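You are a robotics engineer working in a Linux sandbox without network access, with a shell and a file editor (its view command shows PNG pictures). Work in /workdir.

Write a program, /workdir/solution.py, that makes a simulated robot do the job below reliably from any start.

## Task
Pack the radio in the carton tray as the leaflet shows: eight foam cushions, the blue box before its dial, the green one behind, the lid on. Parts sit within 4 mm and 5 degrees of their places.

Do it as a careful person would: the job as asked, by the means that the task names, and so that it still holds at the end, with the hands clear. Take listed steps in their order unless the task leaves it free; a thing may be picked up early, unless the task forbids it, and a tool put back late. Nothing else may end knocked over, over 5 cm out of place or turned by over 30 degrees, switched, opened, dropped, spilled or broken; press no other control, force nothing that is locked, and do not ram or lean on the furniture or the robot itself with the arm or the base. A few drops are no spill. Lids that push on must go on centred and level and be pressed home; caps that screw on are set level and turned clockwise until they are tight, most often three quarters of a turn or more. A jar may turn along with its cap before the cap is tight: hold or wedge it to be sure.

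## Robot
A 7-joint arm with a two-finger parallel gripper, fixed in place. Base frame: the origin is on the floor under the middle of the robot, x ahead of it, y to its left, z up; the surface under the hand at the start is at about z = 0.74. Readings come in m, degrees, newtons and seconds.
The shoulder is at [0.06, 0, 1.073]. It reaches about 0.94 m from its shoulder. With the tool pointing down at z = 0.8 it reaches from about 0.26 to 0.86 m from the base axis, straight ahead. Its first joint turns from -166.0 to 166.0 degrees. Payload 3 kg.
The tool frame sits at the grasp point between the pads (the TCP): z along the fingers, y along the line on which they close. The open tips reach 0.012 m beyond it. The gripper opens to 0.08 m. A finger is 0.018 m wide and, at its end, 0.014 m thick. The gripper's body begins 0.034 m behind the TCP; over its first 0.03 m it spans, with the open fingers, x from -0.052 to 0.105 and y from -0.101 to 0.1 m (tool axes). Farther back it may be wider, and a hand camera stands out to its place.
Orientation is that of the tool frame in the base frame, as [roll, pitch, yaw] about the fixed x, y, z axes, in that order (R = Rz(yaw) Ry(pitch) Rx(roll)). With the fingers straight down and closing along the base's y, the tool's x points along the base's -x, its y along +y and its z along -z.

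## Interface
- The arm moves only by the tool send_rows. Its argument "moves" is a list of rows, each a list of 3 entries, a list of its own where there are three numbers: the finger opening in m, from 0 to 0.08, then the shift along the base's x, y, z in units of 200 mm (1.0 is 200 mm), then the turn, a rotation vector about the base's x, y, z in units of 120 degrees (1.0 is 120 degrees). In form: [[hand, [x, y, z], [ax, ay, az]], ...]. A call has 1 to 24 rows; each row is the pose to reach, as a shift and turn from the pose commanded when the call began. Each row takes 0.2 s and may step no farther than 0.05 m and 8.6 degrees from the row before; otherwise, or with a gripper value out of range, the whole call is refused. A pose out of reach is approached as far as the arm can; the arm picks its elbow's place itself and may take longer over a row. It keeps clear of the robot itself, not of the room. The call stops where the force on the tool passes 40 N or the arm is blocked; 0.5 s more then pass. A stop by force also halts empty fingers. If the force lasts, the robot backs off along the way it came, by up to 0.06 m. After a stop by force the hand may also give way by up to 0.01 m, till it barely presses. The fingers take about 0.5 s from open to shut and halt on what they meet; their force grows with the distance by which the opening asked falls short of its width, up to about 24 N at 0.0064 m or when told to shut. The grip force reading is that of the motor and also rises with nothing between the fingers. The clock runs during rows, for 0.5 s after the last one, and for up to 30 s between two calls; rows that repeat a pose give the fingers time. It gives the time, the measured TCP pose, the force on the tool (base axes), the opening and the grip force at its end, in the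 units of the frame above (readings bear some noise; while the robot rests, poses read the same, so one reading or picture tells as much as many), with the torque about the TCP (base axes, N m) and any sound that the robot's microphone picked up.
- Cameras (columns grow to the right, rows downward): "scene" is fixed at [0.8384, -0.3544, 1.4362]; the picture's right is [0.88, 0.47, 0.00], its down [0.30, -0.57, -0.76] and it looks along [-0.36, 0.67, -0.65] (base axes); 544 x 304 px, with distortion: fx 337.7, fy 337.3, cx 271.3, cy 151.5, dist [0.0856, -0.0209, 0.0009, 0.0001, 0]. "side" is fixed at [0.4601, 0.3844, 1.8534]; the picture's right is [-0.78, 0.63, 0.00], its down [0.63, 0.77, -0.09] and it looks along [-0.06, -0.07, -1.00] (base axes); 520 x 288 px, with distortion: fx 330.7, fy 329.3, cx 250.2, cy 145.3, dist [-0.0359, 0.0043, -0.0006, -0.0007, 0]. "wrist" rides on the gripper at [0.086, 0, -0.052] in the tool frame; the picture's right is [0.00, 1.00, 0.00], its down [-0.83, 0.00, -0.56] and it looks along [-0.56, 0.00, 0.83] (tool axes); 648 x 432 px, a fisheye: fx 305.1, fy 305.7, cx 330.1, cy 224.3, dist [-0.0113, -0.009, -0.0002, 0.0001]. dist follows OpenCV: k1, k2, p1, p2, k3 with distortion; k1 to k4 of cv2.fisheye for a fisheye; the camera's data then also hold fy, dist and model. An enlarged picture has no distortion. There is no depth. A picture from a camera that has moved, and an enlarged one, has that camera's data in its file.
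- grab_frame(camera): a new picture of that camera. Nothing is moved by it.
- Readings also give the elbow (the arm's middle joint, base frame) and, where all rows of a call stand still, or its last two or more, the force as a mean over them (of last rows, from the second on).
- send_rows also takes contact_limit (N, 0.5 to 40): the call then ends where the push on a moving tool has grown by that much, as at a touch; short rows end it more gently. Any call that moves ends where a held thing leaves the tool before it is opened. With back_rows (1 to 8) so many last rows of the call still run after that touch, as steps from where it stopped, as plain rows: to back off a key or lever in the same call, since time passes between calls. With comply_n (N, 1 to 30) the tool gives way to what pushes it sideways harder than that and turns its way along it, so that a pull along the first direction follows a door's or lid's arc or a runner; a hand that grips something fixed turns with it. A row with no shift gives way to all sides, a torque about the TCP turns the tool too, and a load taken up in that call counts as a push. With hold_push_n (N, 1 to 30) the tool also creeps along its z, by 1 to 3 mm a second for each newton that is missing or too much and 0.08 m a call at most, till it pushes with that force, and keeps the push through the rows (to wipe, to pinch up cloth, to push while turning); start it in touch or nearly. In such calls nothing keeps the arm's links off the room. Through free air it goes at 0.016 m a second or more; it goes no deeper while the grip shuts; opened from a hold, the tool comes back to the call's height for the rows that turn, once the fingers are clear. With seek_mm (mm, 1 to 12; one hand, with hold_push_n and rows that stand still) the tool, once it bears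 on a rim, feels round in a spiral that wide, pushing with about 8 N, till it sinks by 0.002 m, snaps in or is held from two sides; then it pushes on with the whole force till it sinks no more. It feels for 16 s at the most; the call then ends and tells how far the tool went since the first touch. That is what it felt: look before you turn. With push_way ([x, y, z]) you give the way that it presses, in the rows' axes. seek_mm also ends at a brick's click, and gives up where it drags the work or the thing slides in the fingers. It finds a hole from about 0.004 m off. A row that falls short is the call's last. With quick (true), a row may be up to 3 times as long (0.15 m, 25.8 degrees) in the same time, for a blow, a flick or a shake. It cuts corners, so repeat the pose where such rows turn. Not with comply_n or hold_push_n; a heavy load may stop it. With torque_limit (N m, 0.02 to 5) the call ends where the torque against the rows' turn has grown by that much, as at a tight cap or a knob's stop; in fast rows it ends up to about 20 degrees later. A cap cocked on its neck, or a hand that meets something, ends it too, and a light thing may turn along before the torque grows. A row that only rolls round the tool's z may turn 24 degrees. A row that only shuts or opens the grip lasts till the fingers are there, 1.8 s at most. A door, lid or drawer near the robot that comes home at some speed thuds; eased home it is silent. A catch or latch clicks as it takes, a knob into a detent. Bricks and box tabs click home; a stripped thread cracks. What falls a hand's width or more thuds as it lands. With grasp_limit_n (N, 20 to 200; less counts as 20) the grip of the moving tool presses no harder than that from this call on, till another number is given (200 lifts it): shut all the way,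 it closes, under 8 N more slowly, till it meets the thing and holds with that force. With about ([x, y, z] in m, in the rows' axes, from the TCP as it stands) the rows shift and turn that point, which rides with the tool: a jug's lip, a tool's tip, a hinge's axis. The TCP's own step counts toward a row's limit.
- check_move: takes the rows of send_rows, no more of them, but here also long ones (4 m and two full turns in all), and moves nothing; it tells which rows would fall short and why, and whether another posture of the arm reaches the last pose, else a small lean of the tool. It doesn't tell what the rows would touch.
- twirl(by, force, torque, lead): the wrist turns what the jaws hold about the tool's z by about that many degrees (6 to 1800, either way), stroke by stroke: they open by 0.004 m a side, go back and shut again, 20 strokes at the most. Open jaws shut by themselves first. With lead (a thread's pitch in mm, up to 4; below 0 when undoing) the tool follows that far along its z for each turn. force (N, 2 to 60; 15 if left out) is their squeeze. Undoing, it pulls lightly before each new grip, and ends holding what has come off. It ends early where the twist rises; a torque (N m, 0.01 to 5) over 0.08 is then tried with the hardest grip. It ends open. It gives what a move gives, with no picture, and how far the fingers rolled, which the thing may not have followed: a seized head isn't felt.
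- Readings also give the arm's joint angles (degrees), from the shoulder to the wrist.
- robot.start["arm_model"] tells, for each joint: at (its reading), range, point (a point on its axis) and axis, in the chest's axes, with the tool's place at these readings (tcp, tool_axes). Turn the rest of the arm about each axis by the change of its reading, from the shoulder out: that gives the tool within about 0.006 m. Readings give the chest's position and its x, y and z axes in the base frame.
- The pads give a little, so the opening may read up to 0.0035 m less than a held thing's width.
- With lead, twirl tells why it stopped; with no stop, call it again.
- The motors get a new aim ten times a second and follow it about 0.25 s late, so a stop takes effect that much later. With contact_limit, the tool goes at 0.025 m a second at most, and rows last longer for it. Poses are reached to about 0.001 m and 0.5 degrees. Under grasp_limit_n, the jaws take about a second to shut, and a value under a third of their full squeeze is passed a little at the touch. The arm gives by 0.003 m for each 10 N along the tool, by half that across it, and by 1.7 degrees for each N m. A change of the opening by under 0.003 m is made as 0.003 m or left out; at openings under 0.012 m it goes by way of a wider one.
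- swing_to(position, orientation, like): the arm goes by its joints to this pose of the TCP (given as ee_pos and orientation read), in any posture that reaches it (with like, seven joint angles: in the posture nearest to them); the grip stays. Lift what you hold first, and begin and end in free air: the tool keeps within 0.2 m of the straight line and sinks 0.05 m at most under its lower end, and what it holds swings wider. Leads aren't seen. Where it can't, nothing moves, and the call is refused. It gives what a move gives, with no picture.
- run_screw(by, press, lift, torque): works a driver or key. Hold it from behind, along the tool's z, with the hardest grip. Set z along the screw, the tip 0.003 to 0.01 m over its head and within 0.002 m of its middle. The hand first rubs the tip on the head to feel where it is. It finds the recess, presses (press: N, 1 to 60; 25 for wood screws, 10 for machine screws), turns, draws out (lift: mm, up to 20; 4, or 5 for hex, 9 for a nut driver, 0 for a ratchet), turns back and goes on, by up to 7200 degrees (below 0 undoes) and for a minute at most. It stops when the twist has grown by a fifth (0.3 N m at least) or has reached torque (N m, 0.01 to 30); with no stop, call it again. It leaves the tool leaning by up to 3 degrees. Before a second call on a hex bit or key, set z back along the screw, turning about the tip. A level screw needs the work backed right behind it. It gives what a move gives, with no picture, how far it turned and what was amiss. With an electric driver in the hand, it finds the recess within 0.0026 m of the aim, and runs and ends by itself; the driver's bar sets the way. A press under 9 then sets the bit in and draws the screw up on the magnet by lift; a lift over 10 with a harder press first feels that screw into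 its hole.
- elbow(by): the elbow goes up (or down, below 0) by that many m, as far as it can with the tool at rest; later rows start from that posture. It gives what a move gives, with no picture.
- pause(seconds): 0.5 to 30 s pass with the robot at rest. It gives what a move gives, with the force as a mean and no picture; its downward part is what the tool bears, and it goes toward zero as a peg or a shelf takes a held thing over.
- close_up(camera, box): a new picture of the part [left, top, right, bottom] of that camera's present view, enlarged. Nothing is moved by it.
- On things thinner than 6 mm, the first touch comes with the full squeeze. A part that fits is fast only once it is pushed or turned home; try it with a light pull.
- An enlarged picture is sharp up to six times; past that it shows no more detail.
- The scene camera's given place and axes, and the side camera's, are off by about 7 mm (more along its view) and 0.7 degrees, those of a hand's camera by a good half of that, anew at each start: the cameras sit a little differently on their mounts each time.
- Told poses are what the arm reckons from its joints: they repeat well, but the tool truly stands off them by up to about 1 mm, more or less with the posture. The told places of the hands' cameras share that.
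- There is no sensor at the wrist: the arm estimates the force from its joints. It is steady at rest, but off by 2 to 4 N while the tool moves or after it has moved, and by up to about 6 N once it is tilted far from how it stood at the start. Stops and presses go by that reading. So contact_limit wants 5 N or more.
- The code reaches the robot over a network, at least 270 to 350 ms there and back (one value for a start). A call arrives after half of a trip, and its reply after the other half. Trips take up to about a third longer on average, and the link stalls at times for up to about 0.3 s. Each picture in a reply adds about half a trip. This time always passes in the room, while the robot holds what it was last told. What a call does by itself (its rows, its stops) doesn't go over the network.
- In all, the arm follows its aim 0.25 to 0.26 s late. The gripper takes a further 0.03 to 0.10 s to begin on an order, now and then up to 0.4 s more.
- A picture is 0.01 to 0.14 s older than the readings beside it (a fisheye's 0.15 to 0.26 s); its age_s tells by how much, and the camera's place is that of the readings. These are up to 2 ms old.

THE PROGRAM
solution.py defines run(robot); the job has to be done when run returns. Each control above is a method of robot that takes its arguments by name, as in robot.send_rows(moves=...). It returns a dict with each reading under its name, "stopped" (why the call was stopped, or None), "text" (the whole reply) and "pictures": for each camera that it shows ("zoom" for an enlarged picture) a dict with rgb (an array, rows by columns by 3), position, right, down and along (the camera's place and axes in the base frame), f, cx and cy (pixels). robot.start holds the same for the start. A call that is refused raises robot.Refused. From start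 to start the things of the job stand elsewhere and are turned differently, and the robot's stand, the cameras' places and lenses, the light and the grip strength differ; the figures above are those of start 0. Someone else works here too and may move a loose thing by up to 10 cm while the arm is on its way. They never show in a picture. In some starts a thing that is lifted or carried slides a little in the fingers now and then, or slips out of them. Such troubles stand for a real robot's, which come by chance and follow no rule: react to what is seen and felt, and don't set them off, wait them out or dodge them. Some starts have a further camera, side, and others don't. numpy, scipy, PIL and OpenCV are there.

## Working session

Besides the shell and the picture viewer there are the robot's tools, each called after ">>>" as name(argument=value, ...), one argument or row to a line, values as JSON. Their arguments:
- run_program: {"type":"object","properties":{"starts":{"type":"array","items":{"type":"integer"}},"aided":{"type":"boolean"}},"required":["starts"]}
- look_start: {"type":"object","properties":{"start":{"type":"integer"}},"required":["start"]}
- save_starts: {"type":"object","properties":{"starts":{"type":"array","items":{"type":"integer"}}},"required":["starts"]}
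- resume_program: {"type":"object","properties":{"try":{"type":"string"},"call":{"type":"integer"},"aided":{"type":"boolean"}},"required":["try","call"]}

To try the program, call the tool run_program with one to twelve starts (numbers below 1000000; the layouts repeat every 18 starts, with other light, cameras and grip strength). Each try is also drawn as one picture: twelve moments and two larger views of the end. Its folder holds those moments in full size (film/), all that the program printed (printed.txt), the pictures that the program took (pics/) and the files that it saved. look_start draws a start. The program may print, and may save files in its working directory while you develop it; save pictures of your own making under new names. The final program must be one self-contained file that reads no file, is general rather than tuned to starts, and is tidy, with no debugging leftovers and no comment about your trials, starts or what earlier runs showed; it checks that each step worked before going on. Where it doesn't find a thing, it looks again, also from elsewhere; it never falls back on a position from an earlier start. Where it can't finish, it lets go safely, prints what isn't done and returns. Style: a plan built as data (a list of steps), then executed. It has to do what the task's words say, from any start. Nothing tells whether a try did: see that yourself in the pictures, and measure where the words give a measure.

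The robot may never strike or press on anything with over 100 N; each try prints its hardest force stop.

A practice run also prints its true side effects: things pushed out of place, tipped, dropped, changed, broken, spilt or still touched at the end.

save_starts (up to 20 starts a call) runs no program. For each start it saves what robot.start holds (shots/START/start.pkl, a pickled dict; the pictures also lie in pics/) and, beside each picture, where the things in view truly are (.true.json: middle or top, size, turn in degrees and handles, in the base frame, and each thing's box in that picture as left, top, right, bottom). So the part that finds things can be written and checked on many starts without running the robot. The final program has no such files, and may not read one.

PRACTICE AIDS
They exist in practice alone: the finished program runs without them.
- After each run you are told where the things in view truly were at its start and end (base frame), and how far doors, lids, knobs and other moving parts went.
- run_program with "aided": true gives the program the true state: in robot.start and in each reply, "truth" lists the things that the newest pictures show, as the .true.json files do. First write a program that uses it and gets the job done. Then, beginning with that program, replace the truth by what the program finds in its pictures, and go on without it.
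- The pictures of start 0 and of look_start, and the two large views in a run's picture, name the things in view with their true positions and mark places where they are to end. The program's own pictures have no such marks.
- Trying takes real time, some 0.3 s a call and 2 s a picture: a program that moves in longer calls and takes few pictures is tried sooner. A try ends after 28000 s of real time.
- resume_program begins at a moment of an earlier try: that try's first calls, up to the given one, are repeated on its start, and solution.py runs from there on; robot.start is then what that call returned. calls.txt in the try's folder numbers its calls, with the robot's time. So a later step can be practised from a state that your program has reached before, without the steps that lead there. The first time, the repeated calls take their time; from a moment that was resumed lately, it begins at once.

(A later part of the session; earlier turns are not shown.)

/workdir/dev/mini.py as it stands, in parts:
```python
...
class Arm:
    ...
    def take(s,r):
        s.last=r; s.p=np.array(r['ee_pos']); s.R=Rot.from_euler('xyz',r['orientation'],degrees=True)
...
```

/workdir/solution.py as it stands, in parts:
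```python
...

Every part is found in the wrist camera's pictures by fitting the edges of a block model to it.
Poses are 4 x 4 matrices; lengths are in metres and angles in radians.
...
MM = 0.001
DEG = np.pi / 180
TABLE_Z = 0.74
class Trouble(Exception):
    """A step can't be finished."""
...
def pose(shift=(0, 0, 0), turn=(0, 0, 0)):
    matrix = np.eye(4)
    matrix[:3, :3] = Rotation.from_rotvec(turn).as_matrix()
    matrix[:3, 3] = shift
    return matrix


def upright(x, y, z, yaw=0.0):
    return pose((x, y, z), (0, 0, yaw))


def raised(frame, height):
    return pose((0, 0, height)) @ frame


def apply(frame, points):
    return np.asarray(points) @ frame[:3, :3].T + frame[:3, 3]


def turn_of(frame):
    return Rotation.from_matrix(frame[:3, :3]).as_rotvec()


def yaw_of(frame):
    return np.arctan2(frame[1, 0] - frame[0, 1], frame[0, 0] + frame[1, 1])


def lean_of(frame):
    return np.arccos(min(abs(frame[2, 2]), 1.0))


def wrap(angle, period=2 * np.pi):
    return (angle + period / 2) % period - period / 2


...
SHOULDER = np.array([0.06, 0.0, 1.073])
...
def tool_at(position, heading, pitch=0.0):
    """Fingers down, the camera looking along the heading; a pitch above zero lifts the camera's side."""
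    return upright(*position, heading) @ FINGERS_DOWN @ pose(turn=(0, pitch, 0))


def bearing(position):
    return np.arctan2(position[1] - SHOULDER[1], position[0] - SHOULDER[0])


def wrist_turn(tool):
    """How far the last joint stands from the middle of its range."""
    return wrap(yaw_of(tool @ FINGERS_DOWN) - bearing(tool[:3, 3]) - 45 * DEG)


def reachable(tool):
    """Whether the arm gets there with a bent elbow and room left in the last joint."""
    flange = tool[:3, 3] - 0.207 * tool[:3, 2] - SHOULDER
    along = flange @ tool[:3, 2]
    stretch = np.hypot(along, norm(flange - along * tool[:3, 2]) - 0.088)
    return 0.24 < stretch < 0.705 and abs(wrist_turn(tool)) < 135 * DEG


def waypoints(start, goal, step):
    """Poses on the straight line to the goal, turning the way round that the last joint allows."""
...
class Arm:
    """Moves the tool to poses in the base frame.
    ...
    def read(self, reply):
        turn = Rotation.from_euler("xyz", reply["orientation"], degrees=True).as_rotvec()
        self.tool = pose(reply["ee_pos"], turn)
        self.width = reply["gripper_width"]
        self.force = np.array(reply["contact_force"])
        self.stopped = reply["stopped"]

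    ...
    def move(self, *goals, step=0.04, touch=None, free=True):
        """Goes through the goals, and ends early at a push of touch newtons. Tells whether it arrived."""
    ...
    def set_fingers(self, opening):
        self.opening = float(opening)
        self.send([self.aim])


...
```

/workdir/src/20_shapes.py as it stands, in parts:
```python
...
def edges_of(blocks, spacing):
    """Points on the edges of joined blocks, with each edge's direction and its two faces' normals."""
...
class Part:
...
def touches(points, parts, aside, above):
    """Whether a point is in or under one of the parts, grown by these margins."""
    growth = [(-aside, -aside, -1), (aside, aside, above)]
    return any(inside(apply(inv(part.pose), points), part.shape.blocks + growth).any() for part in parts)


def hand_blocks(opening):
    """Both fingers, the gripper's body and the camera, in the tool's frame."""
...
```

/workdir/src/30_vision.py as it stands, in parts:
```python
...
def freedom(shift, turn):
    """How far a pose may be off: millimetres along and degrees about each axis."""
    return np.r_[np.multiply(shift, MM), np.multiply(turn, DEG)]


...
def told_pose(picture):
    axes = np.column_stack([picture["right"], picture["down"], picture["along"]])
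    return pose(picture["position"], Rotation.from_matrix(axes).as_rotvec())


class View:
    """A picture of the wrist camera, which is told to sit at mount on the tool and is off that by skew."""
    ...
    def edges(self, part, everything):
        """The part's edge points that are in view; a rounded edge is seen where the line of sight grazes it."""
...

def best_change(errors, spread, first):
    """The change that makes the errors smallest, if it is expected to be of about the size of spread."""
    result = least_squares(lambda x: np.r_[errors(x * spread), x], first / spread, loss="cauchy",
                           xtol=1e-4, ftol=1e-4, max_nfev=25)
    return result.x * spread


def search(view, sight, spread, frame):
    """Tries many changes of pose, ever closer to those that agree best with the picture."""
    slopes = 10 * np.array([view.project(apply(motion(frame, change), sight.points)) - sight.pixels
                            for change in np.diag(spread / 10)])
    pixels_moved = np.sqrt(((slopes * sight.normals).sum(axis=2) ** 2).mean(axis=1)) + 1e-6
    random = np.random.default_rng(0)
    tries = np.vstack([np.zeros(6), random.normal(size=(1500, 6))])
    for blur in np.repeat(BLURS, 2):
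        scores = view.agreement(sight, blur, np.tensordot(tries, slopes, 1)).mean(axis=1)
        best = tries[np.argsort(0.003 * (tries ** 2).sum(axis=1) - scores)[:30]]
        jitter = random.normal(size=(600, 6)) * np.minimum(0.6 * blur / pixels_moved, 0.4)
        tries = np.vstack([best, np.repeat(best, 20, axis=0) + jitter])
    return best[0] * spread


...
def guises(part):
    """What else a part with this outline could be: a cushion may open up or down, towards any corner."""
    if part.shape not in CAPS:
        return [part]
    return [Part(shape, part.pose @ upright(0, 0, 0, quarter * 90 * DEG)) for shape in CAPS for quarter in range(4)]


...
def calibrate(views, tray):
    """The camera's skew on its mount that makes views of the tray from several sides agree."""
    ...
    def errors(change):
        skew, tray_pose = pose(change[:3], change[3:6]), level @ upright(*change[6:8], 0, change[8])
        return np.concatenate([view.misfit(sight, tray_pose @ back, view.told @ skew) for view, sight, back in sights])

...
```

```bash
cd /workdir && python - <<'E'
s=open('src/30_vision.py').read()
a=s.index('def best_change('); b=s.index('def search(')
s=s[:a]+'''def best_change(errors, spread, first):
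    """The change, expected to be of about the size of spread, that makes all errors but the stray ones small."""
    def costs(scaled):
        gaps = errors(scaled * spread)
        return np.r_[np.sign(gaps) * np.sqrt(np.log1p(gaps ** 2)), scaled]

    return least_squares(costs, first / spread, xtol=1e-4, ftol=1e-4, max_nfev=25).x * spread


'''+s[b:]
open('src/30_vision.py','w').write(s)
E
cat > src/50_scene.py <<'E'
# ---------------------------------------------------------------- the scene

ROUGHLY = freedom((6, 6, 3), (0.2, 0.2, 4))
NEARBY = freedom((8, 8, 4), (1.5, 1.5, 5))
CLOSELY = freedom((3, 3, 1), (0.3, 0.3, 1.5))
IN_FINGERS = freedom((4, 0.7, 4), (1, 3, 1))
GOOD_SCORE = 0.55
LOOKOUTS = ((0.62, (90, 60, 30, 0, -30)), (0.7, (-60, -35, -10, 15, 45, 75, 105)), (0.55, (130, 95, 55, 15, -25, -65, -100)))


def hand_points(opening):
    """Points on the outside of the hand's lower parts, in the tool's frame."""
    blocks = hand_blocks(opening)
    points = [edges_of(blocks[:4], 3 * MM).points]
    for low, high in blocks[4:]:
        points.append(np.mgrid[low[0]:high[0]:9j, low[1]:high[1]:17j, low[2]:high[2]:3j].reshape(3, -1).T)
    return np.concatenate(points)


def overlap(first, second):
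    """Whether two parts on the table would stand in one another."""
    return any(touches(apply(one.pose, one.shape.skin) - (0, 0, 1e-3) - (0, 0, 0.1), [other], -MM, 0)
               for one, other in ((first, second), (second, first)))


class Scene:
    """Knows where the parts are (loose, held or in the pack, which begins with the tray) and moves among them."""

    def __init__(self, robot, shapes):
        self.robot = robot
        self.arm = Arm(robot)
        self.mount = inv(self.arm.tool) @ told_pose(robot.start["pictures"]["wrist"])
        self.skew = np.eye(4)
        self.shapes = shapes
        self.loose, self.pack = [], []
        self.held = self.grip = None
        self.surveys = 0

    def standing(self, *but):
        return [part for part in self.loose + self.pack if part not in but]

    def is_clear(self, tools, opening, aside, above):
        """Whether the hand, with what it holds, keeps these margins from the parts and the table at all poses."""
        points = hand_points(opening)
        if self.held:
            points = np.vstack([points, apply(inv(self.grip), self.held.shape.edges.points)])
        points = np.concatenate([apply(tool, points) for tool in tools])
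        return points[:, 2].min() > TABLE_Z + 10 * MM + above and not touches(points, self.standing(), aside, above)

    def travel(self, goal):
        """Goes up, across and down to the goal, no higher than the parts on the way call for."""
        start = self.arm.aim
        for height in np.arange(min(start[2, 3], goal[2, 3]), 1.2, 0.01):
            ends = [raised(end, max(height - end[2, 3], 0)) for end in (start, goal)]
            if self.is_clear(waypoints(*ends, 0.02), self.arm.opening, 15 * MM, 12 * MM):
                break
        return self.arm.move(*ends, goal, free=not self.held)

    def look(self):
        view = View(self.robot.grab_frame(camera="wrist")["pictures"]["wrist"], self.arm.width, self.mount, self.skew)
        if self.held:
            self.held.pose = view.tool @ inv(self.grip)
        return view

    def look_at(self, target, distance, headings, pitches=(0, -10, -20, -30)):
        """A view of the target from the first of the headings and pitches that the arm can take."""
        in_view = apply(self.mount, distance * np.array([0, -np.sin(8 * DEG), np.cos(8 * DEG)]))
        for pitch, heading in itertools.product(pitches, headings):
            tool = tool_at(target - apply(tool_at((0, 0, 0), heading, pitch * DEG), in_view), heading, pitch * DEG)
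            if reachable(tool) and self.is_clear([tool], self.arm.opening, 15 * MM, 20 * MM) and self.travel(tool):
                return self.look()
        return None

    def missing(self):
        """The shapes of the parts that aren't known to be anywhere; cushions may stand in for each other."""
        left = list(self.shapes)
        for part in self.standing():
            left.remove(next(shape for shape in (part.shape, *CAPS) if shape in left))
        return left

    def discover(self, views):
        """Adds the missing parts that the views show, the most evident ones first."""
        missing = self.missing()
        wanted = {shape: None for shape in missing + list(CAPS) * any(shape in CAPS for shape in missing)}
        fits = []
        for view, shape in itertools.product(views, wanted):
            for place in spot(view, shape, 8 if shape in CAPS else 3):
                if not any(overlap(Part(shape, place), part) for part in self.standing()):
                    fits.append(recognise(view, Part(shape, place), self.standing(), ROUGHLY))
        for found in sorted(fits, key=evidence, reverse=True):
            part, = found.parts
            lacking = any(guise.shape in self.missing() for guise in guises(part))
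            if found.score > 0.5 and lacking and not any(overlap(part, other) for other in self.standing()):
                self.loose.append(part)

    def survey(self):
        """Looks over the table for the missing parts, each time from other places."""
        radius, azimuths = LOOKOUTS[self.surveys % len(LOOKOUTS)]
        self.surveys += 1
        tools = [tool_at(apply(upright(*SHOULDER, azimuth * DEG), (radius, 0, 0.04)), azimuth * DEG, 12 * DEG)
                 for azimuth in azimuths]
        if norm(tools[-1] - self.arm.aim) < norm(tools[0] - self.arm.aim):
            tools.reverse()
        self.discover([self.look() for tool in tools if self.arm.move(raised(self.arm.aim, 1.113 - self.arm.aim[2, 3]), tool)])

    def inspect(self, part):
        """Looks closely at a loose part, across a corner, and notes what and where it is, or that it is gone."""
        corners = yaw_of(part.pose) + np.arange(45, 360, 90) * DEG
        headings = sorted(corners, key=lambda heading: abs(wrap(heading - bearing(part.middle))))
        view = self.look_at(part.middle, 0.12 + norm(part.shape.size), headings, (-10, -20, -30))
        self.loose.remove(part)
        found = view and recognise(view, part, self.standing(), NEARBY)
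        if found and found.score > GOOD_SCORE:
            self.loose += found.parts
            return found.parts[0]
        view = self.look_at(part.middle, 0.4, [bearing(part.middle)])
        self.discover([view] if view else [])
        return None

    def locate(self, shape):
        """The nearest loose part of that shape, freshly seen."""
        surveys = self.surveys
        for _ in range(12):
            known = sorted((part for part in self.loose if part.shape is shape), key=lambda part: norm(part.middle))
            if known:
                part = self.inspect(known[0])
                if part and part.shape is shape:
                    return part
            elif self.surveys < surveys + len(LOOKOUTS):
                self.survey()
        raise Trouble(f"no {shape.name} is to be seen")

    def begin(self):
        """Finds the tray, and by it how the camera sits on the hand."""
        for _ in range(3):
            tray = self.locate(TRAY)
            stations = ((-70, 0.3, 0), (-10, 0.22, -12), (45, 0.33, 15), (105, 0.22, 0), (165, 0.3, 0), (45, 0.24, -20))
            views = [self.look_at(tray.middle, distance, [bearing(tray.middle) + turn * DEG], [pitch])
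                     for turn, distance, pitch in stations]
            skew = calibrate([view for view in views if view], tray)
            if skew is not None:
                self.skew = skew
                self.pack = [self.locate(TRAY)]
                self.loose.remove(self.pack[0])
                return
        raise Trouble("the views of the tray don't agree")

    def see_pack(self, view):
        """Updates the pack from the view and tells whether it was seen."""
        found = fit(view, self.pack, self.loose + [self.held] * bool(self.held), CLOSELY)
        if found.score > GOOD_SCORE and found.count > 40:
            for part, seen in zip(self.pack, found.parts):
                part.pose = seen.pose
            return True
        return False

    def see_held(self, view):
        """Updates the grip from the view and tells whether the held part was seen."""
        found = fit(view, [self.held], self.standing(), IN_FINGERS, view.tool)
        if found.score > 0.45:
            self.held.pose = found.parts[0].pose
            self.grip = inv(self.held.pose) @ view.tool
        return found.score > 0.45


E
cat > src/60_steps.py <<'E'
# ---------------------------------------------------------------- picking and placing

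Hold = namedtuple("Hold", "tips heading width opening")
HOLDS = {
    LOW_CAP: [Hold((10, -19, 38), 0, 18, 30), Hold((-19, 10, 38), 90, 18, 30)],
    HIGH_CAP: [Hold((4, 0, 41), 0, 56, 68), Hold((0, 4, 41), 90, 56, 68)],
    RADIO: [Hold((0, 0, 93), 0, 16, 34)],
    BLUE_BOX: [Hold((0, 0, 109), 0, 15, 27)],
    GREEN_BOX: [Hold((0, 0, 109), 0, 15, 27)],
    LID: [Hold((0, 0, 31), 0, 16.5, 36)],
}
HOVER = 0.05

Step = namedtuple("Step", "name shape base seat way_in")
Choice = namedtuple("Choice", "hold grip seat")


def grip_pose(shape, hold, flip, pitch):
    """The tool's pose in the part's frame, with the fingertips' lowest edge where the hold has it."""
    heading = (hold.heading + flip) * DEG
    back = 18 * MM if shape is LID else 0
    rise = 12 * MM * np.cos(pitch) + 9 * MM * abs(np.sin(pitch))
    return tool_at(np.multiply(hold.tips, MM) + apply(upright(0, 0, 0, heading), (-back, 0, rise)), heading, pitch)


class Packer:
    def __init__(self, robot, plan):
        self.scene = Scene(robot, [TRAY] + [step.shape for step in plan])
        self.arm = self.scene.arm
        self.front = None

    def seat_pose(self, step, seat, offset=(0, 0, 0)):
        base = next(part for part in self.scene.pack if part.shape is step.base)
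        x, y, z, yaw = step.seat
        level = upright(*base.pose[:3, 3], yaw_of(base.pose))
        return level @ upright(x * MM, y * MM, z * MM, yaw * DEG) @ pose(np.multiply(offset, MM)) @ upright(0, 0, 0, seat * DEG)

    def choose(self, step, part):
        """The most upright grip with which the hand can both take the part and seat it, and the way round."""
        options = []
        turns = (0,) if step.shape in CAPS else (0, 180)
        for hold, flip, pitch, turn in itertools.product(HOLDS[part.shape], (0, 180), range(-35, 36, 5), turns):
            grip = grip_pose(part.shape, hold, flip, pitch * DEG)
            ends = [part.pose @ grip, self.seat_pose(step, turn) @ grip]
            cost = abs(pitch) + sum(abs(wrist_turn(end) + 30 * DEG) for end in ends) / DEG / 40
            options.append((cost, ends, Choice(hold, grip, turn)))
        for _, ends, choice in sorted(options, key=lambda option: option[0]):
            if all(reachable(raised(end, height)) for end in ends for height in (0, 0.14)):
                if self.scene.is_clear(ends, choice.hold.opening * MM, 2 * MM, 0.5 * MM):
                    return choice
        return None

    def pick(self, part, choice):
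        scene, arm = self.scene, self.arm
        arm.opening = choice.hold.opening * MM
        if not scene.travel(raised(part.pose @ choice.grip, HOVER)):
            return False
        found = fit(scene.look(), [part], scene.standing(part), CLOSELY)
        if found.score < GOOD_SCORE:
            return False
        part.pose = found.parts[0].pose
        grasp = upright(*part.pose[:3, 3], yaw_of(part.pose)) @ choice.grip
        if arm.move(raised(grasp, 0.03)) and arm.move(grasp, touch=8):
            arm.set_fingers(0)
            if abs(arm.width / MM - choice.hold.width) < 6:
                scene.loose.remove(part)
                scene.held, scene.grip = part, inv(part.pose) @ arm.tool
                return arm.move(raised(arm.aim, 0.03), step=0.015, free=False)
        arm.set_fingers(choice.hold.opening * MM)
        arm.move(raised(arm.aim, HOVER))
        return False

    def place(self, step, choice):
        scene, arm = self.scene, self.arm

        def tool_for(offset):
            return self.seat_pose(step, choice.seat, offset) @ scene.grip

        def observe():
            view = scene.look()
            return scene.see_held(view), scene.see_pack(view)

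        observe()
        scene.travel(tool_for(step.way_in[0]))
        for offset, following in zip(step.way_in, step.way_in[1:] + [(0, 0, -3)]):
            for _ in range(3):
                observe()
                if norm(self.seat_pose(step, choice.seat, offset) - scene.held.pose) < 0.0:
                    break
                arm.move(tool_for(offset), free=False)
                break
            arm.move(tool_for(following), touch=7, free=False)
        observe()
        arm.set_fingers(choice.hold.opening * MM)
        scene.pack.append(scene.held)
        scene.held = None
        arm.move(raised(arm.aim, HOVER), step=0.02)
        view = scene.look()
        scene.see_pack(view)
        part = scene.pack[-1]
        found = fit(view, [part], scene.standing(part), CLOSELY)
        part.pose = found.parts[0].pose

    def do(self, step):
        for _ in range(4):
            part = self.scene.locate(step.shape)
            choice = self.choose(step, part)
            if choice and self.pick(part, choice):
                self.place(step, choice)
                return
        raise Trouble(f"the {step.shape.name} could not be taken")


CORNERS = [(-1, -1, 0), (1, -1, 90), (1, 1, 180), (-1, 1, 270)]
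PLAN = (
    [Step("low cushion", LOW_CAP, TRAY, (71.2 * x, 46.2 * y, 3, yaw), [(3, 3, 38), (3, 3, 1.5), (0, 0, 1.5)]) for x, y, yaw in CORNERS]
    + [Step("radio", RADIO, TRAY, (0, 0, 21, 0), [(0, 0, 46)]),
       Step("blue box", BLUE_BOX, RADIO, (0, -64.5, -18, 0), [(0, -2, 118), (0, 0, 36)]),
       Step("green box", GREEN_BOX, RADIO, (0, 64.5, -18, 180), [(0, -2, 118), (0, 0, 36)])]
    + [Step("high cushion", HIGH_CAP, RADIO, (70.3 * x, 45.3 * y, 52, yaw), [(-2, -2, 56), (-2, -2, 1.5), (0, 0, 1.5)]) for x, y, yaw in CORNERS]
    + [Step("lid", LID, RADIO, (0, 0, 84.7, 0), [(0, 0, 31)])]
)


def run(robot):
    packer = Packer(robot, PLAN)
    try:
        packer.scene.begin()
        for step in PLAN:
            packer.do(step)
    except Trouble as trouble:
        print("Not done:", trouble)
E
cat > dev/hook.py <<'E'


# ======== development hooks
import time as _time, pickle as _pickle, traceback as _tb, sys as _sys
np.set_printoptions(precision=1, suppress=True, linewidth=200)
_LOG = open('log.txt', 'w'); _S = {'n': 0, 'truth': [], 'calls': 0, 't': 0, 'views': []}
def _log(*a):
    print(f"[{_S['calls']} {_S['t']:.0f}s]", *a, file=_LOG, flush=True)
_KIND = {'shallow carton tray': 'tray', 'red table radio': 'radio', 'blue lead box': 'blue box', 'green aerial box': 'green box', 'carton lid with a handle': 'lid', 'foam cushion cap': 'cushion'}
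def _short(sh): return {LOW_CAP: 'low', HIGH_CAP: 'high'}.get(sh, sh.name)
def _d(a, b):
    e = inv(b) @ a
    return f"{e[:3, 3] / MM}{turn_of(e) / DEG}"
def _vs(part):
    L = [x for x in _S['truth'] if _KIND.get(x['name']) and part.shape.name.startswith(_KIND[x['name']])]
    if not L: return ''
    c = apply(part.pose, (0, 0, part.shape.blocks[:, 1, 2].max() / 2))
    x = min(L, key=lambda x: norm(c - x['centre']))
    return f"vs {(c - x['centre']) / MM} yaw {wrap(yaw_of(part.pose) - x['yaw'] * DEG, np.pi / 2) / DEG:.1f} tilt {lean_of(part.pose) / DEG:.1f}/{x['tilt']}"
class _Robot:
    def __init__(self, robot):
        self._r = robot; self.start = robot.start; self.Refused = robot.Refused
    def __getattr__(self, name):
        def call(**k):
            r = getattr(self._r, name)(**k); _S['calls'] += 1; _S['t'] = r.get('t', _S['t'])
            if name == 'grab_frame':
                _S['truth'] = r.get('truth') or []; _S['pic'] = r['pictures']['wrist']
            elif r.get('stopped') or 'heard' in r['text'] or 'ound' in r['text']:
                _log(name, 'STOP', r.get('stopped'), np.array(r['ee_pos']) * 1000, 'F', r['contact_force'], 'w', r['gripper_width'], [l for l in r['text'].split('\n') if 'ound' in l or 'heard' in l])
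            return r
        return call
_view_init = View.__init__
def _vi(self, picture, opening, mount, skew):
    _view_init(self, picture, opening, mount, skew); _S['n'] += 1; self.n = _S['n']
    self.rec = dict(n=self.n, call=_S['calls'], pic={k: v for k, v in picture.items() if k != 'rgb'}, png=cv2.imencode('.png', picture['rgb'])[1], opening=opening, mount=mount, skew=skew, truth=_S['truth'], fits=[])
    _S['views'].append(self.rec)
View.__init__ = _vi
_fit = fit
def fit(view, parts, others, spread, frame=None):
    f = _fit(view, parts, others, spread, frame); who = _sys._getframe(1).f_code.co_name
    if who not in ('recognise', '<listcomp>', 'calibrate'): _note(view, who, parts, others, spread, frame, f)
    return f
_recognise = recognise
def recognise(view, part, others, spread):
    f = _recognise(view, part, others, spread); who = _sys._getframe(1).f_code.co_name
    if who != 'discover': _note(view, who, [part], others, spread, None, f)
    return f
def _note(view, who, parts, others, spread, frame, f):
    pk = lambda P: [(p.shape.name, p.pose.copy()) for p in P]
    view.rec['fits'].append(dict(who=who, parts=pk(parts), others=pk(others), spread=spread, frame=frame, found=pk(f.parts), score=f.score))
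    _log(f"  v{view.n} {who} {_short(f.parts[0].shape)}x{len(parts)} {f.score:.2f}/{f.count} moved {_d(f.parts[0].pose, parts[0].pose)} {_vs(f.parts[0])}")
def _wrapm(cls, name, after):
    if not hasattr(cls, name): return
    old = getattr(cls, name)
    def new(self, *a, **k):
        r = old(self, *a, **k); after(self, r, *a); return r
    setattr(cls, name, new)
_wrapm(Scene, 'discover', lambda s, r, *a: _log('discover', [(_short(p.shape), (p.pose[:2, 3] * 1000).round().astype(int).tolist()) for p in s.loose], 'missing', [_short(x) for x in s.missing()]))
_wrapm(Scene, 'begin', lambda s, r: _log('skew', s.skew[:3, 3] / MM, turn_of(s.skew) / DEG))
_wrapm(Arm, 'set_fingers', lambda s, r, o: _log(f'fingers {o * 1000:.0f} -> {s.width * 1000:.1f} F {s.force}'))
_wrapm(Packer, 'choose', lambda s, r, step, part: _log('CHOOSE', step.name, r and (r.hold.heading, f"head {wrist_turn(part.pose @ r.grip) / DEG:.0f} pitch {np.arcsin(r.grip[2, 0]) / DEG:.0f}")))
_wrapm(Packer, 'place', lambda s, r, step, c: _log('PLACED', step.name, r, _d(s.scene.pack[-1].pose, s.seat_pose(step, c.seat))))
_run = run
def run(robot):
    t = _time.time()
    try: _run(_Robot(robot))
    except Exception: _tb.print_exc(file=_LOG); print(_tb.format_exc()[-600:])
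    _log('END real', round(_time.time() - t), 'cpu', round(_time.process_time()))
    _pickle.dump(_S['views'], open('views.pkl', 'wb'))
E
cat > build.sh <<'E'
#!/bin/bash
cd /workdir; cat src/*.py > solution.py
[ "$1" != final ] && cat dev/hook.py >> solution.py
[ -n "$2" ] && cat $2 >> solution.py
python -c "import ast;ast.parse(open('solution.py').read())" && wc -l solution.py
E
chmod +x build.sh; ./build.sh
```

```text
895 solution.py
```

>>> run_program(
  starts=[0],
  aided=true,
)

```text
start 0: the program ran to its end; ended at 158 s after 64 calls; force stops 0; side effects: none; picture: runs/009_start0/film.png
truly, at the start (base frame, m): shallow carton tray middle [0.51, 0.381, 0.757], turned 83.0 degrees; foam cushion cap middle [0.125, 0.545, 0.777], turned -43.0 degrees; foam cushion cap middle [0.192, 0.483, 0.777], turned 47.0 degrees; foam cushion cap middle [0.26, 0.421, 0.777], turned 137.0 degrees; foam cushion cap middle [0.328, 0.494, 0.777], turned -133.0 degrees; foam cushion cap middle [0.26, 0.556, 0.777], turned 179.0 degrees; foam cushion cap middle [0.193, 0.619, 0.777], turned -87.0 degrees; foam cushion cap middle [0.328, 0.63, 0.777], turned 5.0 degrees; foam cushion cap middle [0.396, 0.567, 0.777], turned 91.0 degrees; red table radio middle [0.565, 0.143, 0.802], turned 37.0 degrees; blue lead box middle [0.682, 0.042, 0.811], turned 44.0 degrees; green aerial box middle [0.712, 0.01, 0.811], turned 44.0 degrees; carton lid with a handle middle [0.757, 0.224, 0.773], turned -46.0 degrees; board for foam cushions middle [0.274, 0.571, 0.744], turned -43.0 degrees; leaflet for the packed radio middle [0.694, 0.586, 0.873], turned -46.0 degrees
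truly, at the end (base frame, m): shallow carton tray middle [0.51, 0.381, 0.757], turned 83.0 degrees; foam cushion cap middle [0.125, 0.545, 0.777], turned -43.0 degrees; foam cushion cap middle [0.192, 0.483, 0.777], turned 47.0 degrees; foam cushion cap middle [0.256, 0.419, 0.777], turned 138.0 degrees; foam cushion cap middle [0.328, 0.494, 0.777], turned -133.0 degrees; foam cushion cap middle [0.26, 0.556, 0.777], turned 179.0 degrees; foam cushion cap middle [0.193, 0.619, 0.777], turned -87.0 degrees; foam cushion cap middle [0.328, 0.63, 0.777], turned 5.0 degrees; foam cushion cap middle [0.396, 0.567, 0.777], turned 91.0 degrees; red table radio middle [0.565, 0.143, 0.802], turned 37.0 degrees; blue lead box middle [0.682, 0.042, 0.811], turned 44.0 degrees; green aerial box middle [0.712, 0.01, 0.811], turned 44.0 degrees; carton lid with a handle middle [0.757, 0.224, 0.773], turned -46.0 degrees; board for foam cushions middle [0.274, 0.571, 0.744], turned -43.0 degrees; leaflet for the packed radio middle [0.694, 0.586, 0.873], turned -46.0 degrees
Not done: the cushion that opens upward could not be taken
```

```bash
cd /workdir && cat runs/009_start0/log.txt | cut -c1-230; wc -l src/*
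```

```text
[11 22s] discover [('tray', [509, 386]), ('radio', [567, 146]), ('lid', [760, 227]), ('low', [126, 550]), ('low', [331, 498]), ('high', [329, 634]), ('low', [258, 424]), ('low', [192, 486]), ('high', [193, 621]), ('blue box', [686
[13 57s]   v6 inspect trayx1 0.83/250 moved [-0.  -3.6  0.9][-0.  -1.2  0.8] vs [ 2.8  4.  -3.1] yaw 0.4 tilt 1.2/0
[28 91s]   v13 inspect trayx1 0.83/250 moved [-5.7  2.2  2.2][-0.1  1.1 -0.2] vs [-0.1 -1.  -1. ] yaw 0.2 tilt 0.2/0
[28 91s] skew [-0.8 -0.6 -4.9] [ 0.3 -0.1 -0.5]
[30 96s]   v14 inspect lowx1 0.75/188 moved [-4.4  1.1  5.5][-0.4 -0.3  0.1] vs [ 0.9 -1.5  0. ] yaw 0.9 tilt 0.5/0
[30 96s] CHOOSE low cushion (0, 'head 28 pitch 5')
[32 100s]   v15 pick lowx1 0.86/129 moved [ 0.7 -0.2  0.1][ 0.3  0.1 -0.4] vs [ 0.6 -0.8  0.1] yaw 0.5 tilt 0.2/0
[35 106s] fingers 0 -> 9.9 F [-1.2 -0.8  0.9]
[36 107s] fingers 30 -> 30.1 F [-1.4 -0.8  1. ]
[39 112s]   v16 inspect lowx1 0.75/188 moved [-1.2  2.6 -0.3][-0.5  0.   0.9] vs [ 0.5 -0.7 -0.1] yaw 0.4 tilt 0.6/0
[39 112s] CHOOSE low cushion (0, 'head 28 pitch 5')
[41 117s]   v17 pick lowx1 0.85/131 moved [ 0.8 -0.3  0.4][ 0.5 -0.  -0.3] vs [0.3 0.3 0.3] yaw 0.1 tilt 0.2/0
[44 122s] fingers 0 -> 9.9 F [0.2 0.6 2.7]
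[45 124s] fingers 30 -> 30.4 F [0.2 0.6 2.7]
[48 129s]   v18 inspect lowx1 0.73/188 moved [-0.6 -1.1 -0.2][-0.4 -0.   0.8] vs [ 1.3 -0.5  0. ] yaw 0.9 tilt 0.6/0
[48 129s] CHOOSE low cushion (0, 'head 29 pitch 5')
[50 133s]   v19 pick lowx1 0.86/130 moved [ 0.4 -0.2  0.1][ 0.4  0.  -0.4] vs [1.3 0.1 0.1] yaw 0.5 tilt 0.2/0
[53 139s] fingers 0 -> 10.1 F [0.5 1.4 0.2]
[54 140s] fingers 30 -> 29.7 F [0.4 1.3 0.3]
[57 145s]   v20 inspect lowx1 0.74/188 moved [ 2.3 -0.3 -0.3][-0.4  0.   0.4] vs [ 0.6 -1.3 -0.2] yaw 0.9 tilt 0.5/0
[57 145s] CHOOSE low cushion (0, 'head 29 pitch 5')
[59 149s]   v21 pick lowx1 0.84/131 moved [ 0.5 -0.3  0.2][ 0.4 -0.  -0.5] vs [ 0.6 -0.6  0. ] yaw 0.4 tilt 0.2/0
[62 155s] fingers 0 -> 9.2 F [-2.   1.   0.7]
[63 156s] fingers 30 -> 30.1 F [-1.6  0.6  0.5]
[64 158s] END real 150 cpu 42
   94 src/10_base.py
   92 src/20_shapes.py
  250 src/30_vision.py
   93 src/40_arm.py
  165 src/50_scene.py
  132 src/60_steps.py
  826 total
```

```bash
cd /workdir && sed -i 's/if abs(arm.width \/ MM - choice.hold.width) < 6:/if max(choice.hold.width - 14, 4) < arm.width \/ MM < choice.hold.width + 3:/' src/60_steps.py && ./build.sh
```

```text
895 solution.py
```

>>> run_program(
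  starts=[0],
  aided=true,
)

```text
start 0: the program ran to its end; ended at 359 s after 188 calls; force stops 0; side effects: none; picture: runs/010_start0/film.png
truly, at the start (base frame, m): shallow carton tray middle [0.51, 0.381, 0.757], turned 83.0 degrees; foam cushion cap middle [0.125, 0.545, 0.777], turned -43.0 degrees; foam cushion cap middle [0.192, 0.483, 0.777], turned 47.0 degrees; foam cushion cap middle [0.26, 0.421, 0.777], turned 137.0 degrees; foam cushion cap middle [0.328, 0.494, 0.777], turned -133.0 degrees; foam cushion cap middle [0.26, 0.556, 0.777], turned 179.0 degrees; foam cushion cap middle [0.193, 0.619, 0.777], turned -87.0 degrees; foam cushion cap middle [0.328, 0.63, 0.777], turned 5.0 degrees; foam cushion cap middle [0.396, 0.567, 0.777], turned 91.0 degrees; red table radio middle [0.565, 0.143, 0.802], turned 37.0 degrees; blue lead box middle [0.682, 0.042, 0.811], turned 44.0 degrees; green aerial box middle [0.712, 0.01, 0.811], turned 44.0 degrees; carton lid with a handle middle [0.757, 0.224, 0.773], turned -46.0 degrees; board for foam cushions middle [0.274, 0.571, 0.744], turned -43.0 degrees; leaflet for the packed radio middle [0.694, 0.586, 0.873], turned -46.0 degrees
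truly, at the end (base frame, m): shallow carton tray middle [0.517, 0.393, 0.757], turned 82.0 degrees; foam cushion cap middle [0.482, 0.47, 0.772], turned -98.0 degrees; foam cushion cap middle [0.572, 0.456, 0.772], turned 172.0 degrees; foam cushion cap middle [0.552, 0.316, 0.772], turned 82.0 degrees; foam cushion cap middle [0.461, 0.329, 0.772], turned -8.0 degrees; foam cushion cap middle [0.26, 0.557, 0.777], turned 41.0 degrees; foam cushion cap middle [0.192, 0.619, 0.777], turned 54.0 degrees; foam cushion cap middle [0.328, 0.63, 0.777], turned 60.0 degrees; foam cushion cap middle [0.395, 0.568, 0.777], turned 80.0 degrees; red table radio middle [0.517, 0.393, 0.815], turned 82.0 degrees; blue lead box middle [0.644, 0.396, 0.747], turned -178.0 degrees; green aerial box middle [0.373, 0.373, 0.747], turned 85.0 degrees; carton lid with a handle middle [0.757, 0.224, 0.773], turned -46.0 degrees; board for foam cushions middle [0.273, 0.571, 0.744], turned -43.0 degrees; leaflet for the packed radio middle [0.694, 0.586, 0.873], turned -46.0 degrees
Not done: the cushion that opens downward could not be taken
```

```bash
cd /workdir && cat runs/010_start0/log.txt | cut -c1-190 | sed -n '5,22p;52,130p'
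```

```text
[30 97s]   v14 inspect lowx1 0.75/188 moved [-4.5  0.9  5.3][-0.4 -0.2  0. ] vs [ 0.9 -1.4 -0.3] yaw 0.8 tilt 0.6/0
[30 97s] CHOOSE low cushion (0, 'head 28 pitch 10')
[32 102s]   v15 pick lowx1 0.85/132 moved [ 0.6 -0.1  0.3][ 0.4  0.  -0.2] vs [ 0.6 -0.8  0. ] yaw 0.6 tilt 0.2/0
[35 108s] fingers 0 -> 9.9 F [-1.3  1.3  1.4]
[37 109s]   v16 see_held lowx1 0.21/118 moved [-15.2  -1.5  -1. ][-1.3  1.2 -0.3] vs [ 13.4 -10.   -1.8] yaw -0.7 tilt 1.9/1
[37 109s]   v16 see_pack trayx1 0.97/12 moved [ 3.  -1.9  0.4][0.  0.  0.1] vs [ 2.   1.6 -1.2] yaw 0.8 tilt 1.0/0
[39 114s]   v17 see_held lowx1 0.47/98 moved [-8.3  2.2  7.7][-0.   4.8 -0.7] vs [-1.5 -7.3  6.1] yaw -1.0 tilt 4.8/1
[39 114s]   v17 see_pack trayx1 0.92/118 moved [ 0.9 -0.1  2.3][ 0.3  0.8 -0.7] vs [-0.  -0.2  0.6] yaw -0.0 tilt 0.1/0
[41 118s] send_rows STOP stopped in row 2: the force on the tool changed by as much as was asked; the commanded pose now lies on the row's line, as far along as the tool got [567.1 320.5 796
[42 118s]   v18 see_held lowx1 0.40/76 moved [ 6.2  1.8 -3.8][ 0.4 -1.6 -1.2] vs [-2.5 -1.6  1.7] yaw -2.2 tilt 1.1/2
[42 118s]   v18 see_pack trayx1 0.92/114 moved [-0.1  0.   0.3][0.1 0.2 0.1] vs [-0.  -0.2  0.9] yaw 0.1 tilt 0.1/0
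[45 122s]   v19 see_held lowx1 0.43/72 moved [ 5.   2.8 -3. ][ 1.2 -0.2 -1.2] vs [-2.9 -2.1  1.4] yaw -1.4 tilt 1.4/2
[45 122s]   v19 see_pack trayx1 0.91/113 moved [-1.2 -1.7 -0.5][0.  0.  0.1] vs [ 0.5 -0.7  0.4] yaw 0.1 tilt 0.1/0
[47 125s] send_rows STOP stopped in row 1: the force on the tool changed by as much as was asked; the commanded pose now lies on the row's line, as far along as the tool got [571.4 317.  796
[48 125s]   v20 see_held lowx1 0.41/72 moved [ 4.5  2.6 -3.1][ 1.1  1.1 -1.1] vs [-3.5 -1.3  1.5] yaw -1.8 tilt 1.4/1
[48 125s]   v20 see_pack trayx1 0.90/108 moved [-1.  -0.7  0. ][ 0.1 -0.   0.1] vs [ 0.1 -0.8  0.4] yaw 0.2 tilt 0.2/0
[49 127s] fingers 30 -> 30.1 F [-0.3  0.5  1.1]
[51 129s]   v21 see_pack trayx2 0.81/272 moved [ 4.3  0.3 -2.1][0.7 0.1 0.6] vs [ 0.5  3.5 -1.7] yaw 0.8 tilt 0.8/0
[88 192s] send_rows STOP stopped in row 2: the force on the tool changed by as much as was asked; the commanded pose now lies on the row's line, as far along as the tool got [462.3 442.4 795
[89 192s]   v34 see_held lowx1 0.16/102 moved [-5.8 -0.6 -4.7][-0.1  0.7 -1. ] vs [ 1.8  3.5 -6.9] yaw -0.5 tilt 0.5/3
[89 192s]   v34 see_pack trayx3 0.59/270 moved [ 0.5 -0.8 -0.4][-0.6 -0.  -0.1] vs [-2.   0.9 -3.3] yaw 1.1 tilt 1.3/0
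[92 195s]   v35 see_held lowx1 0.15/102 moved [-5.7 -0.7 -4.3][-0.6  1.3  0.9] vs [ 2.2  3.7 -6. ] yaw 0.6 tilt 1.4/3
[92 195s]   v35 see_pack trayx3 0.61/273 moved [ 2.4 -2.1 -1.9][-0.1 -0.9  0.4] vs [ 0.3  0.8 -5.2] yaw 2.5 tilt 0.6/0
[94 199s] send_rows STOP stopped in row 2: the force on the tool changed by as much as was asked; the commanded pose now lies on the row's line, as far along as the tool got [462.7 448.1 794
[95 199s]   v36 see_held lowx1 0.16/101 moved [-7.   0.2 -5.3][0.2 2.  0.8] vs [ 2.3  4.9 -7.2] yaw 0.9 tilt 2.2/2
[95 199s]   v36 see_pack trayx3 0.62/275 moved [ 0.5 -0.  -0.2][-0.1 -0.3 -0. ] vs [-0.7  1.2 -5.5] yaw 2.5 tilt 0.6/0
[96 200s] fingers 30 -> 30.4 F [-0.3  0.5  0.9]
[98 202s]   v37 see_pack trayx4 0.63/487 moved [ 0.9 -1.3 -2.2][ 0.   0.1 -1.2] vs [ 0.7  2.1 -7.6] yaw 1.3 tilt 0.6/0
[98 202s]   v37 place lowx1 0.82/154 moved [0.5 0.  0.9][-0.1  0.3 -0.3] vs [ 1.5 -0.  -1.2] yaw 0.5 tilt 0.5/0
[98 202s] PLACED low cushion None [1.3 1.8 7.2][ 0.4  0.3 -0.7]
[100 206s]   v38 inspect lowx1 0.74/217 moved [4.8 2.3 2.6][-0.2  0.7  1.7] vs [ 0.6 -1.1 -0. ] yaw 0.8 tilt 0.9/0
[100 206s] CHOOSE low cushion (0, 'head -61 pitch 0')
[102 210s]   v39 pick lowx1 0.78/154 moved [-0.7 -0.2 -0.3][ 0.2  0.1 -0.1] vs [ 0.8 -0.4 -0.3] yaw 0.7 tilt 0.9/0
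[105 216s] fingers 0 -> 9.7 F [-0.2  0.6  2.2]
[107 217s]   v40 see_held lowx1 0.34/95 moved [ -8.   -6.1 -10.6][-2.3 -1.   0. ] vs [  3.8   8.6 -11.4] yaw -0.3 tilt 2.2/1
[107 217s]   v40 see_pack trayx4 0.54/316 moved [ 0.1 -3.7  1.2][-0.4  0.4 -0.1] vs [ 4.2  2.  -6.4] yaw 1.2 tilt 1.2/0
[110 224s]   v41 see_held lowx1 0.19/106 moved [ 0.2 -1.4  3. ][ 0.5  2.5 -1.3] vs [ 0.9 -1.4  1.4] yaw -1.4 tilt 2.6/1
[110 224s]   v41 see_pack trayx4 0.58/442 moved [-1.1  3.3  1.8][-0.5  0.5 -0.7] vs [-2.8  1.5 -5.8] yaw 0.6 tilt 1.3/0
[112 229s] send_rows STOP stopped in row 2: the force on the tool changed by as much as was asked; the commanded pose now lies on the row's line, as far along as the tool got [476.9 298.6 79
[113 229s]   v42 see_held lowx1 0.16/93 moved [ 4.  -2.1  4. ][-0.1  0.1 -1.7] vs [ 4.5 -1.8  2.8] yaw -2.2 tilt 0.2/1
[113 229s]   v42 see_pack trayx4 0.58/269 moved [-1.1 -1.2  1.5][-0.4  0.3 -0.1] vs [-1.9  0.4 -4.4] yaw 0.5 tilt 1.8/0
[116 232s]   v43 see_held lowx1 0.21/93 moved [8.5 1.5 6.3][-0.1 -4.1  0.5] vs [6.9 1.8 4.6] yaw 0.9 tilt 4.0/0
[116 232s]   v43 see_pack trayx4 0.59/267 moved [-0.1  0.6  0.2][ 0.5 -0.1 -0.2] vs [-2.3  0.2 -4.1] yaw 0.3 tilt 1.3/0
[118 236s] send_rows STOP stopped in row 2: the force on the tool changed by as much as was asked; the commanded pose now lies on the row's line, as far along as the tool got [474.9 295.5 79
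[119 236s]   v44 see_held lowx1 0.21/93 moved [7.5 1.3 5.3][-0.6 -4.1  0.2] vs [6.3 1.4 3.5] yaw -0.3 tilt 3.9/0
[119 236s]   v44 see_pack trayx4 0.59/264 moved [-0.2  0.1 -0. ][ 0.1  0.1 -0.1] vs [-1.4  0.  -4.2] yaw 0.2 tilt 1.3/0
[120 238s] fingers 30 -> 30.4 F [0.5 1.4 0.8]
[122 239s]   v45 see_pack trayx5 0.64/605 moved [-0.9  0.3  0.8][-0.6  0.8  0.2] vs [-2.  -0.6 -3.3] yaw 0.4 tilt 2.2/0
[122 239s]   v45 place lowx1 0.79/152 moved [-0.6  0.1  0.4][0.4 0.4 0.1] vs [-0.3  0.  -0.1] yaw 0.8 tilt 0.1/0
[122 239s] PLACED low cushion None [2.2 1.7 4. ][-0.1  0.   0.4]
[125 248s]   v46 inspect radiox1 0.85/183 moved [-3.9 -1.7  5. ][-0.4 -0.2  0.6] vs [ 0.2 -0.6 -0.6] yaw 0.5 tilt 0.2/0
[125 248s] CHOOSE radio (0, 'head -23 pitch 0')
[127 252s]   v47 pick radiox1 0.90/125 moved [0.3 0.  0.6][0.1 0.2 0. ] vs [ 0.7 -0.3  0. ] yaw 0.5 tilt 0.2/0
[130 258s] fingers 0 -> 15.9 F [1.5 1.4 4.1]
[132 259s]   v48 see_held radiox1 0.80/109 moved [0.  0.1 0.4][0.1 0.2 0.2] vs [ 0.5 -0.   0.2] yaw 0.7 tilt 0.3/0
[132 259s]   v48 see_pack trayx5 0.63/674 moved [ 2.4  2.6 -2. ][ 0.7 -0.2  0.6] vs [-4.1  1.9 -5.5] yaw 1.0 tilt 1.6/0
[134 264s]   v49 see_held radiox1 0.78/109 moved [-0.1  0.3 -0.1][0.1 0.  0. ] vs [0.9 0.2 0.4] yaw -0.0 tilt 0.1/0
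[134 264s]   v49 see_pack trayx5 0.71/146 moved [-2.7 -3.3  1.9][ 0.   0.2 -0.3] vs [-1.1 -1.  -3.5] yaw 0.7 tilt 1.8/0
[136 267s] send_rows STOP stopped in row 1: the force on the tool changed by as much as was asked; the commanded pose now lies on the row's line, as far along as the tool got [521.5 379.6 90
[137 267s]   v50 see_held radiox1 0.77/102 moved [-0.9 -0.1  0. ][-0.   0.5  0.1] vs [ 0.7 -0.3 -0.1] yaw -0.0 tilt 0.6/0
[137 267s]   v50 see_pack trayx5 0.77/113 moved [-0.5  0.6  0. ][-0.1  0.3  0.5] vs [-1.8 -1.3 -3.5] yaw 1.2 tilt 2.1/0
[138 269s] fingers 34 -> 34.3 F [0.2 0.7 0.3]
[140 271s]   v51 see_pack trayx6 0.51/276 moved [10.   6.   0.1][ 0.1 -0.4 -3.4] vs [ 0.3 -2.9 -3.8] yaw -1.2 tilt 1.7/0
[140 271s]   v51 place radiox1 0.27/106 moved [-9.4  5.1  0.6][ 0.1 -0.2 -1.7] vs [ 11.7 -23.3  23.6] yaw 0.3 tilt 0.4/20
[140 271s] PLACED radio None [-10.1   2.7  42.8][-0.2  0.4 -1.9]
[142 276s]   v52 inspect blue boxx1 0.83/129 moved [-4.4 -2.4  3.1][0.1 0.  0.4] vs [ 0.8 -0.5 -0.9] yaw -0.4 tilt 0.2/0
[142 276s] CHOOSE blue box (0, 'head -5 pitch 0')
[144 280s]   v53 pick blue boxx1 0.92/89 moved [ 0.2 -0.1  0.3][-0.1 -0.   0.4] vs [ 0.9 -0.4 -0.5] yaw -0.0 tilt 0.1/0
[147 286s] fingers 0 -> 13.6 F [ 1.2  0.8 -0.4]
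[149 288s]   v54 see_held blue boxx1 0.87/76 moved [ 4.7  0.8 -4.3][0.7 0.  0. ] vs [ 4.3  3.2 -4.7] yaw -0.1 tilt 0.7/1
[149 288s]   v54 see_pack trayx6 0.51/338 moved [10.4  4.   0.3][ 1.   0.  -1.7] vs [ 2.6 -2.6 -3.6] yaw 0.5 tilt 1.9/0
[151 293s]   v55 see_held blue boxx1 0.83/76 moved [ 0.6  0.  -0.2][ 0.  -0.2  0.1] vs [ 2.   4.5 -5.9] yaw 0.2 tilt 0.1/0
[151 293s]   v55 see_pack trayx6 0.48/315 moved [ 9.1 -1.1 -1.4][ 0.5 -0.7 -3.6] vs [ 7.4 -4.6 -5.2] yaw -1.4 tilt 1.3/0
[154 300s]   v56 see_held blue boxx1 0.84/76 moved [-0.6 -0.1 -0.2][-0.   0.3  0.1] vs [ 1.8  4.8 -5.9] yaw 0.2 tilt 0.4/0
[154 300s]   v56 see_pack trayx6 0.42/337 moved [7.9 2.7 2.6][-0.1  0.2 -0.2] vs [ 3.3 -5.  -1.1] yaw 2.0 tilt 2.4/0
[156 304s] send_rows STOP stopped in row 1: the force on the tool changed by as much as was asked; the commanded pose now lies on the row's line, as far along as the tool got [579.6 355.7 92
[157 304s]   v57 see_held blue boxx1 0.90/72 moved [3.  0.8 2.6][ 0.3 -1.8  0.3] vs [ 1.1  6.  -3.9] yaw 0.6 tilt 1.4/1
[157 304s]   v57 see_pack trayx6 0.44/338 moved [ 8.  -0.6  0. ][-0.  -0.4 -2.6] vs [ 6.6 -5.6 -3.7] yaw -0.4 tilt 1.7/0
[158 306s] fingers 27 -> 27.4 F [0.3 0.9 1.1]
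[160 308s]   v58 see_pack trayx7 0.43/437 moved [ 9.2  1.9 -2.4][-0.3 -0.2 -0.3] vs [ 4.3 -4.1 -6.2] yaw 1.9 tilt 2.1/0
[160 308s]   v58 place blue boxx1 0.00/66 moved [ 6.   3.1 -0.1][-0.3  0.1 -0.7] vs [-69.4 -51.4  96.1] yaw -13.2 tilt 1.2/75
[160 308s] PLACED blue box None [ 7.8  3.1 15.6][ 0.  -1.2 -0.5]
[162 313s]   v59 inspect green boxx1 0.81/129 moved [-1.1 -3.4  4. ][-1.7 -0.9  1.6] vs [ 4.7 -0.7 -2. ] yaw 1.0 tilt 2.0/0
[162 313s] CHOOSE green box (0, 'head -1 pitch 0')
[164 317s]   v60 pick green boxx1 0.93/89 moved [-1.3  4.   1.1][ 1.4  0.4 -1.2] vs [ 2.2  0.5 -1. ] yaw -0.2 tilt 0.8/0
[167 323s] fingers 0 -> 13.6 F [-0.2  0.9  2.5]
[169 324s]   v61 see_held green boxx1 0.85/76 moved [ 4.6  1.4 -1.4][ 0.9 -0.8 -0.1] vs [ 4.2  3.1 -3.1] yaw -0.3 tilt 1.7/1
[169 324s]   v61 see_pack trayx7 0.48/258 moved [7.  4.1 0.5][ 0.6  0.3 -0.7] vs [ 2.1 -5.9 -3.3] yaw 1.5 tilt 2.2/0
[171 331s]   v62 see_held green boxx1 0.83/76 moved [-2.   0.  -2.3][-0.1  1.5  0.3] vs [ 1.   3.9 -5.4] yaw 0.5 tilt 1.7/2
[171 331s]   v62 see_pack trayx7 0.32/363 moved [8.6 3.6 0.3][-0.5 -0.7 -5.3] vs [ 2.3 -4.6 -3.5] yaw -3.1 tilt 1.9/0
[173 336s] send_rows STOP stopped in row 3: the force on the tool changed by as much as was asked; the commanded pose now lies on the row's line, as far along as the tool got [451.  375.5 97
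[174 336s]   v63 see_held green boxx1 0.86/76 moved [-3.   0.5 -1.3][0.2 1.6 0.1] vs [ 1.2  3.  -6.5] yaw 0.5 tilt 1.5/0
[174 336s]   v63 see_pack trayx7 0.14/333 moved [7.3 3.5 0.7][ 0.2 -0.7 -1.4] vs [ 1.5 -5.9 -3.1] yaw 0.8 tilt 1.4/0
[176 340s] send_rows STOP stopped in row 1: the force on the tool changed by as much as was asked; the commanded pose now lies on the row's line, as far along as the tool got [453.2 375.7 95
[177 340s]   v64 see_held green boxx1 0.89/61 moved [ 1.4 -1.6 10.9][-0.9  0.3 -0. ] vs [ 1.5  6.8 -6.1] yaw 0.2 tilt 1.1/1
[177 340s]   v64 see_pack trayx7 0.32/397 moved [ 7.   4.8 -1.8][-0.1 -0.2 -2.4] vs [-0.8 -6.  -5.6] yaw -0.2 tilt 2.0/0
[178 342s] fingers 27 -> 27.4 F [-0.2  0.5  0.9]
```

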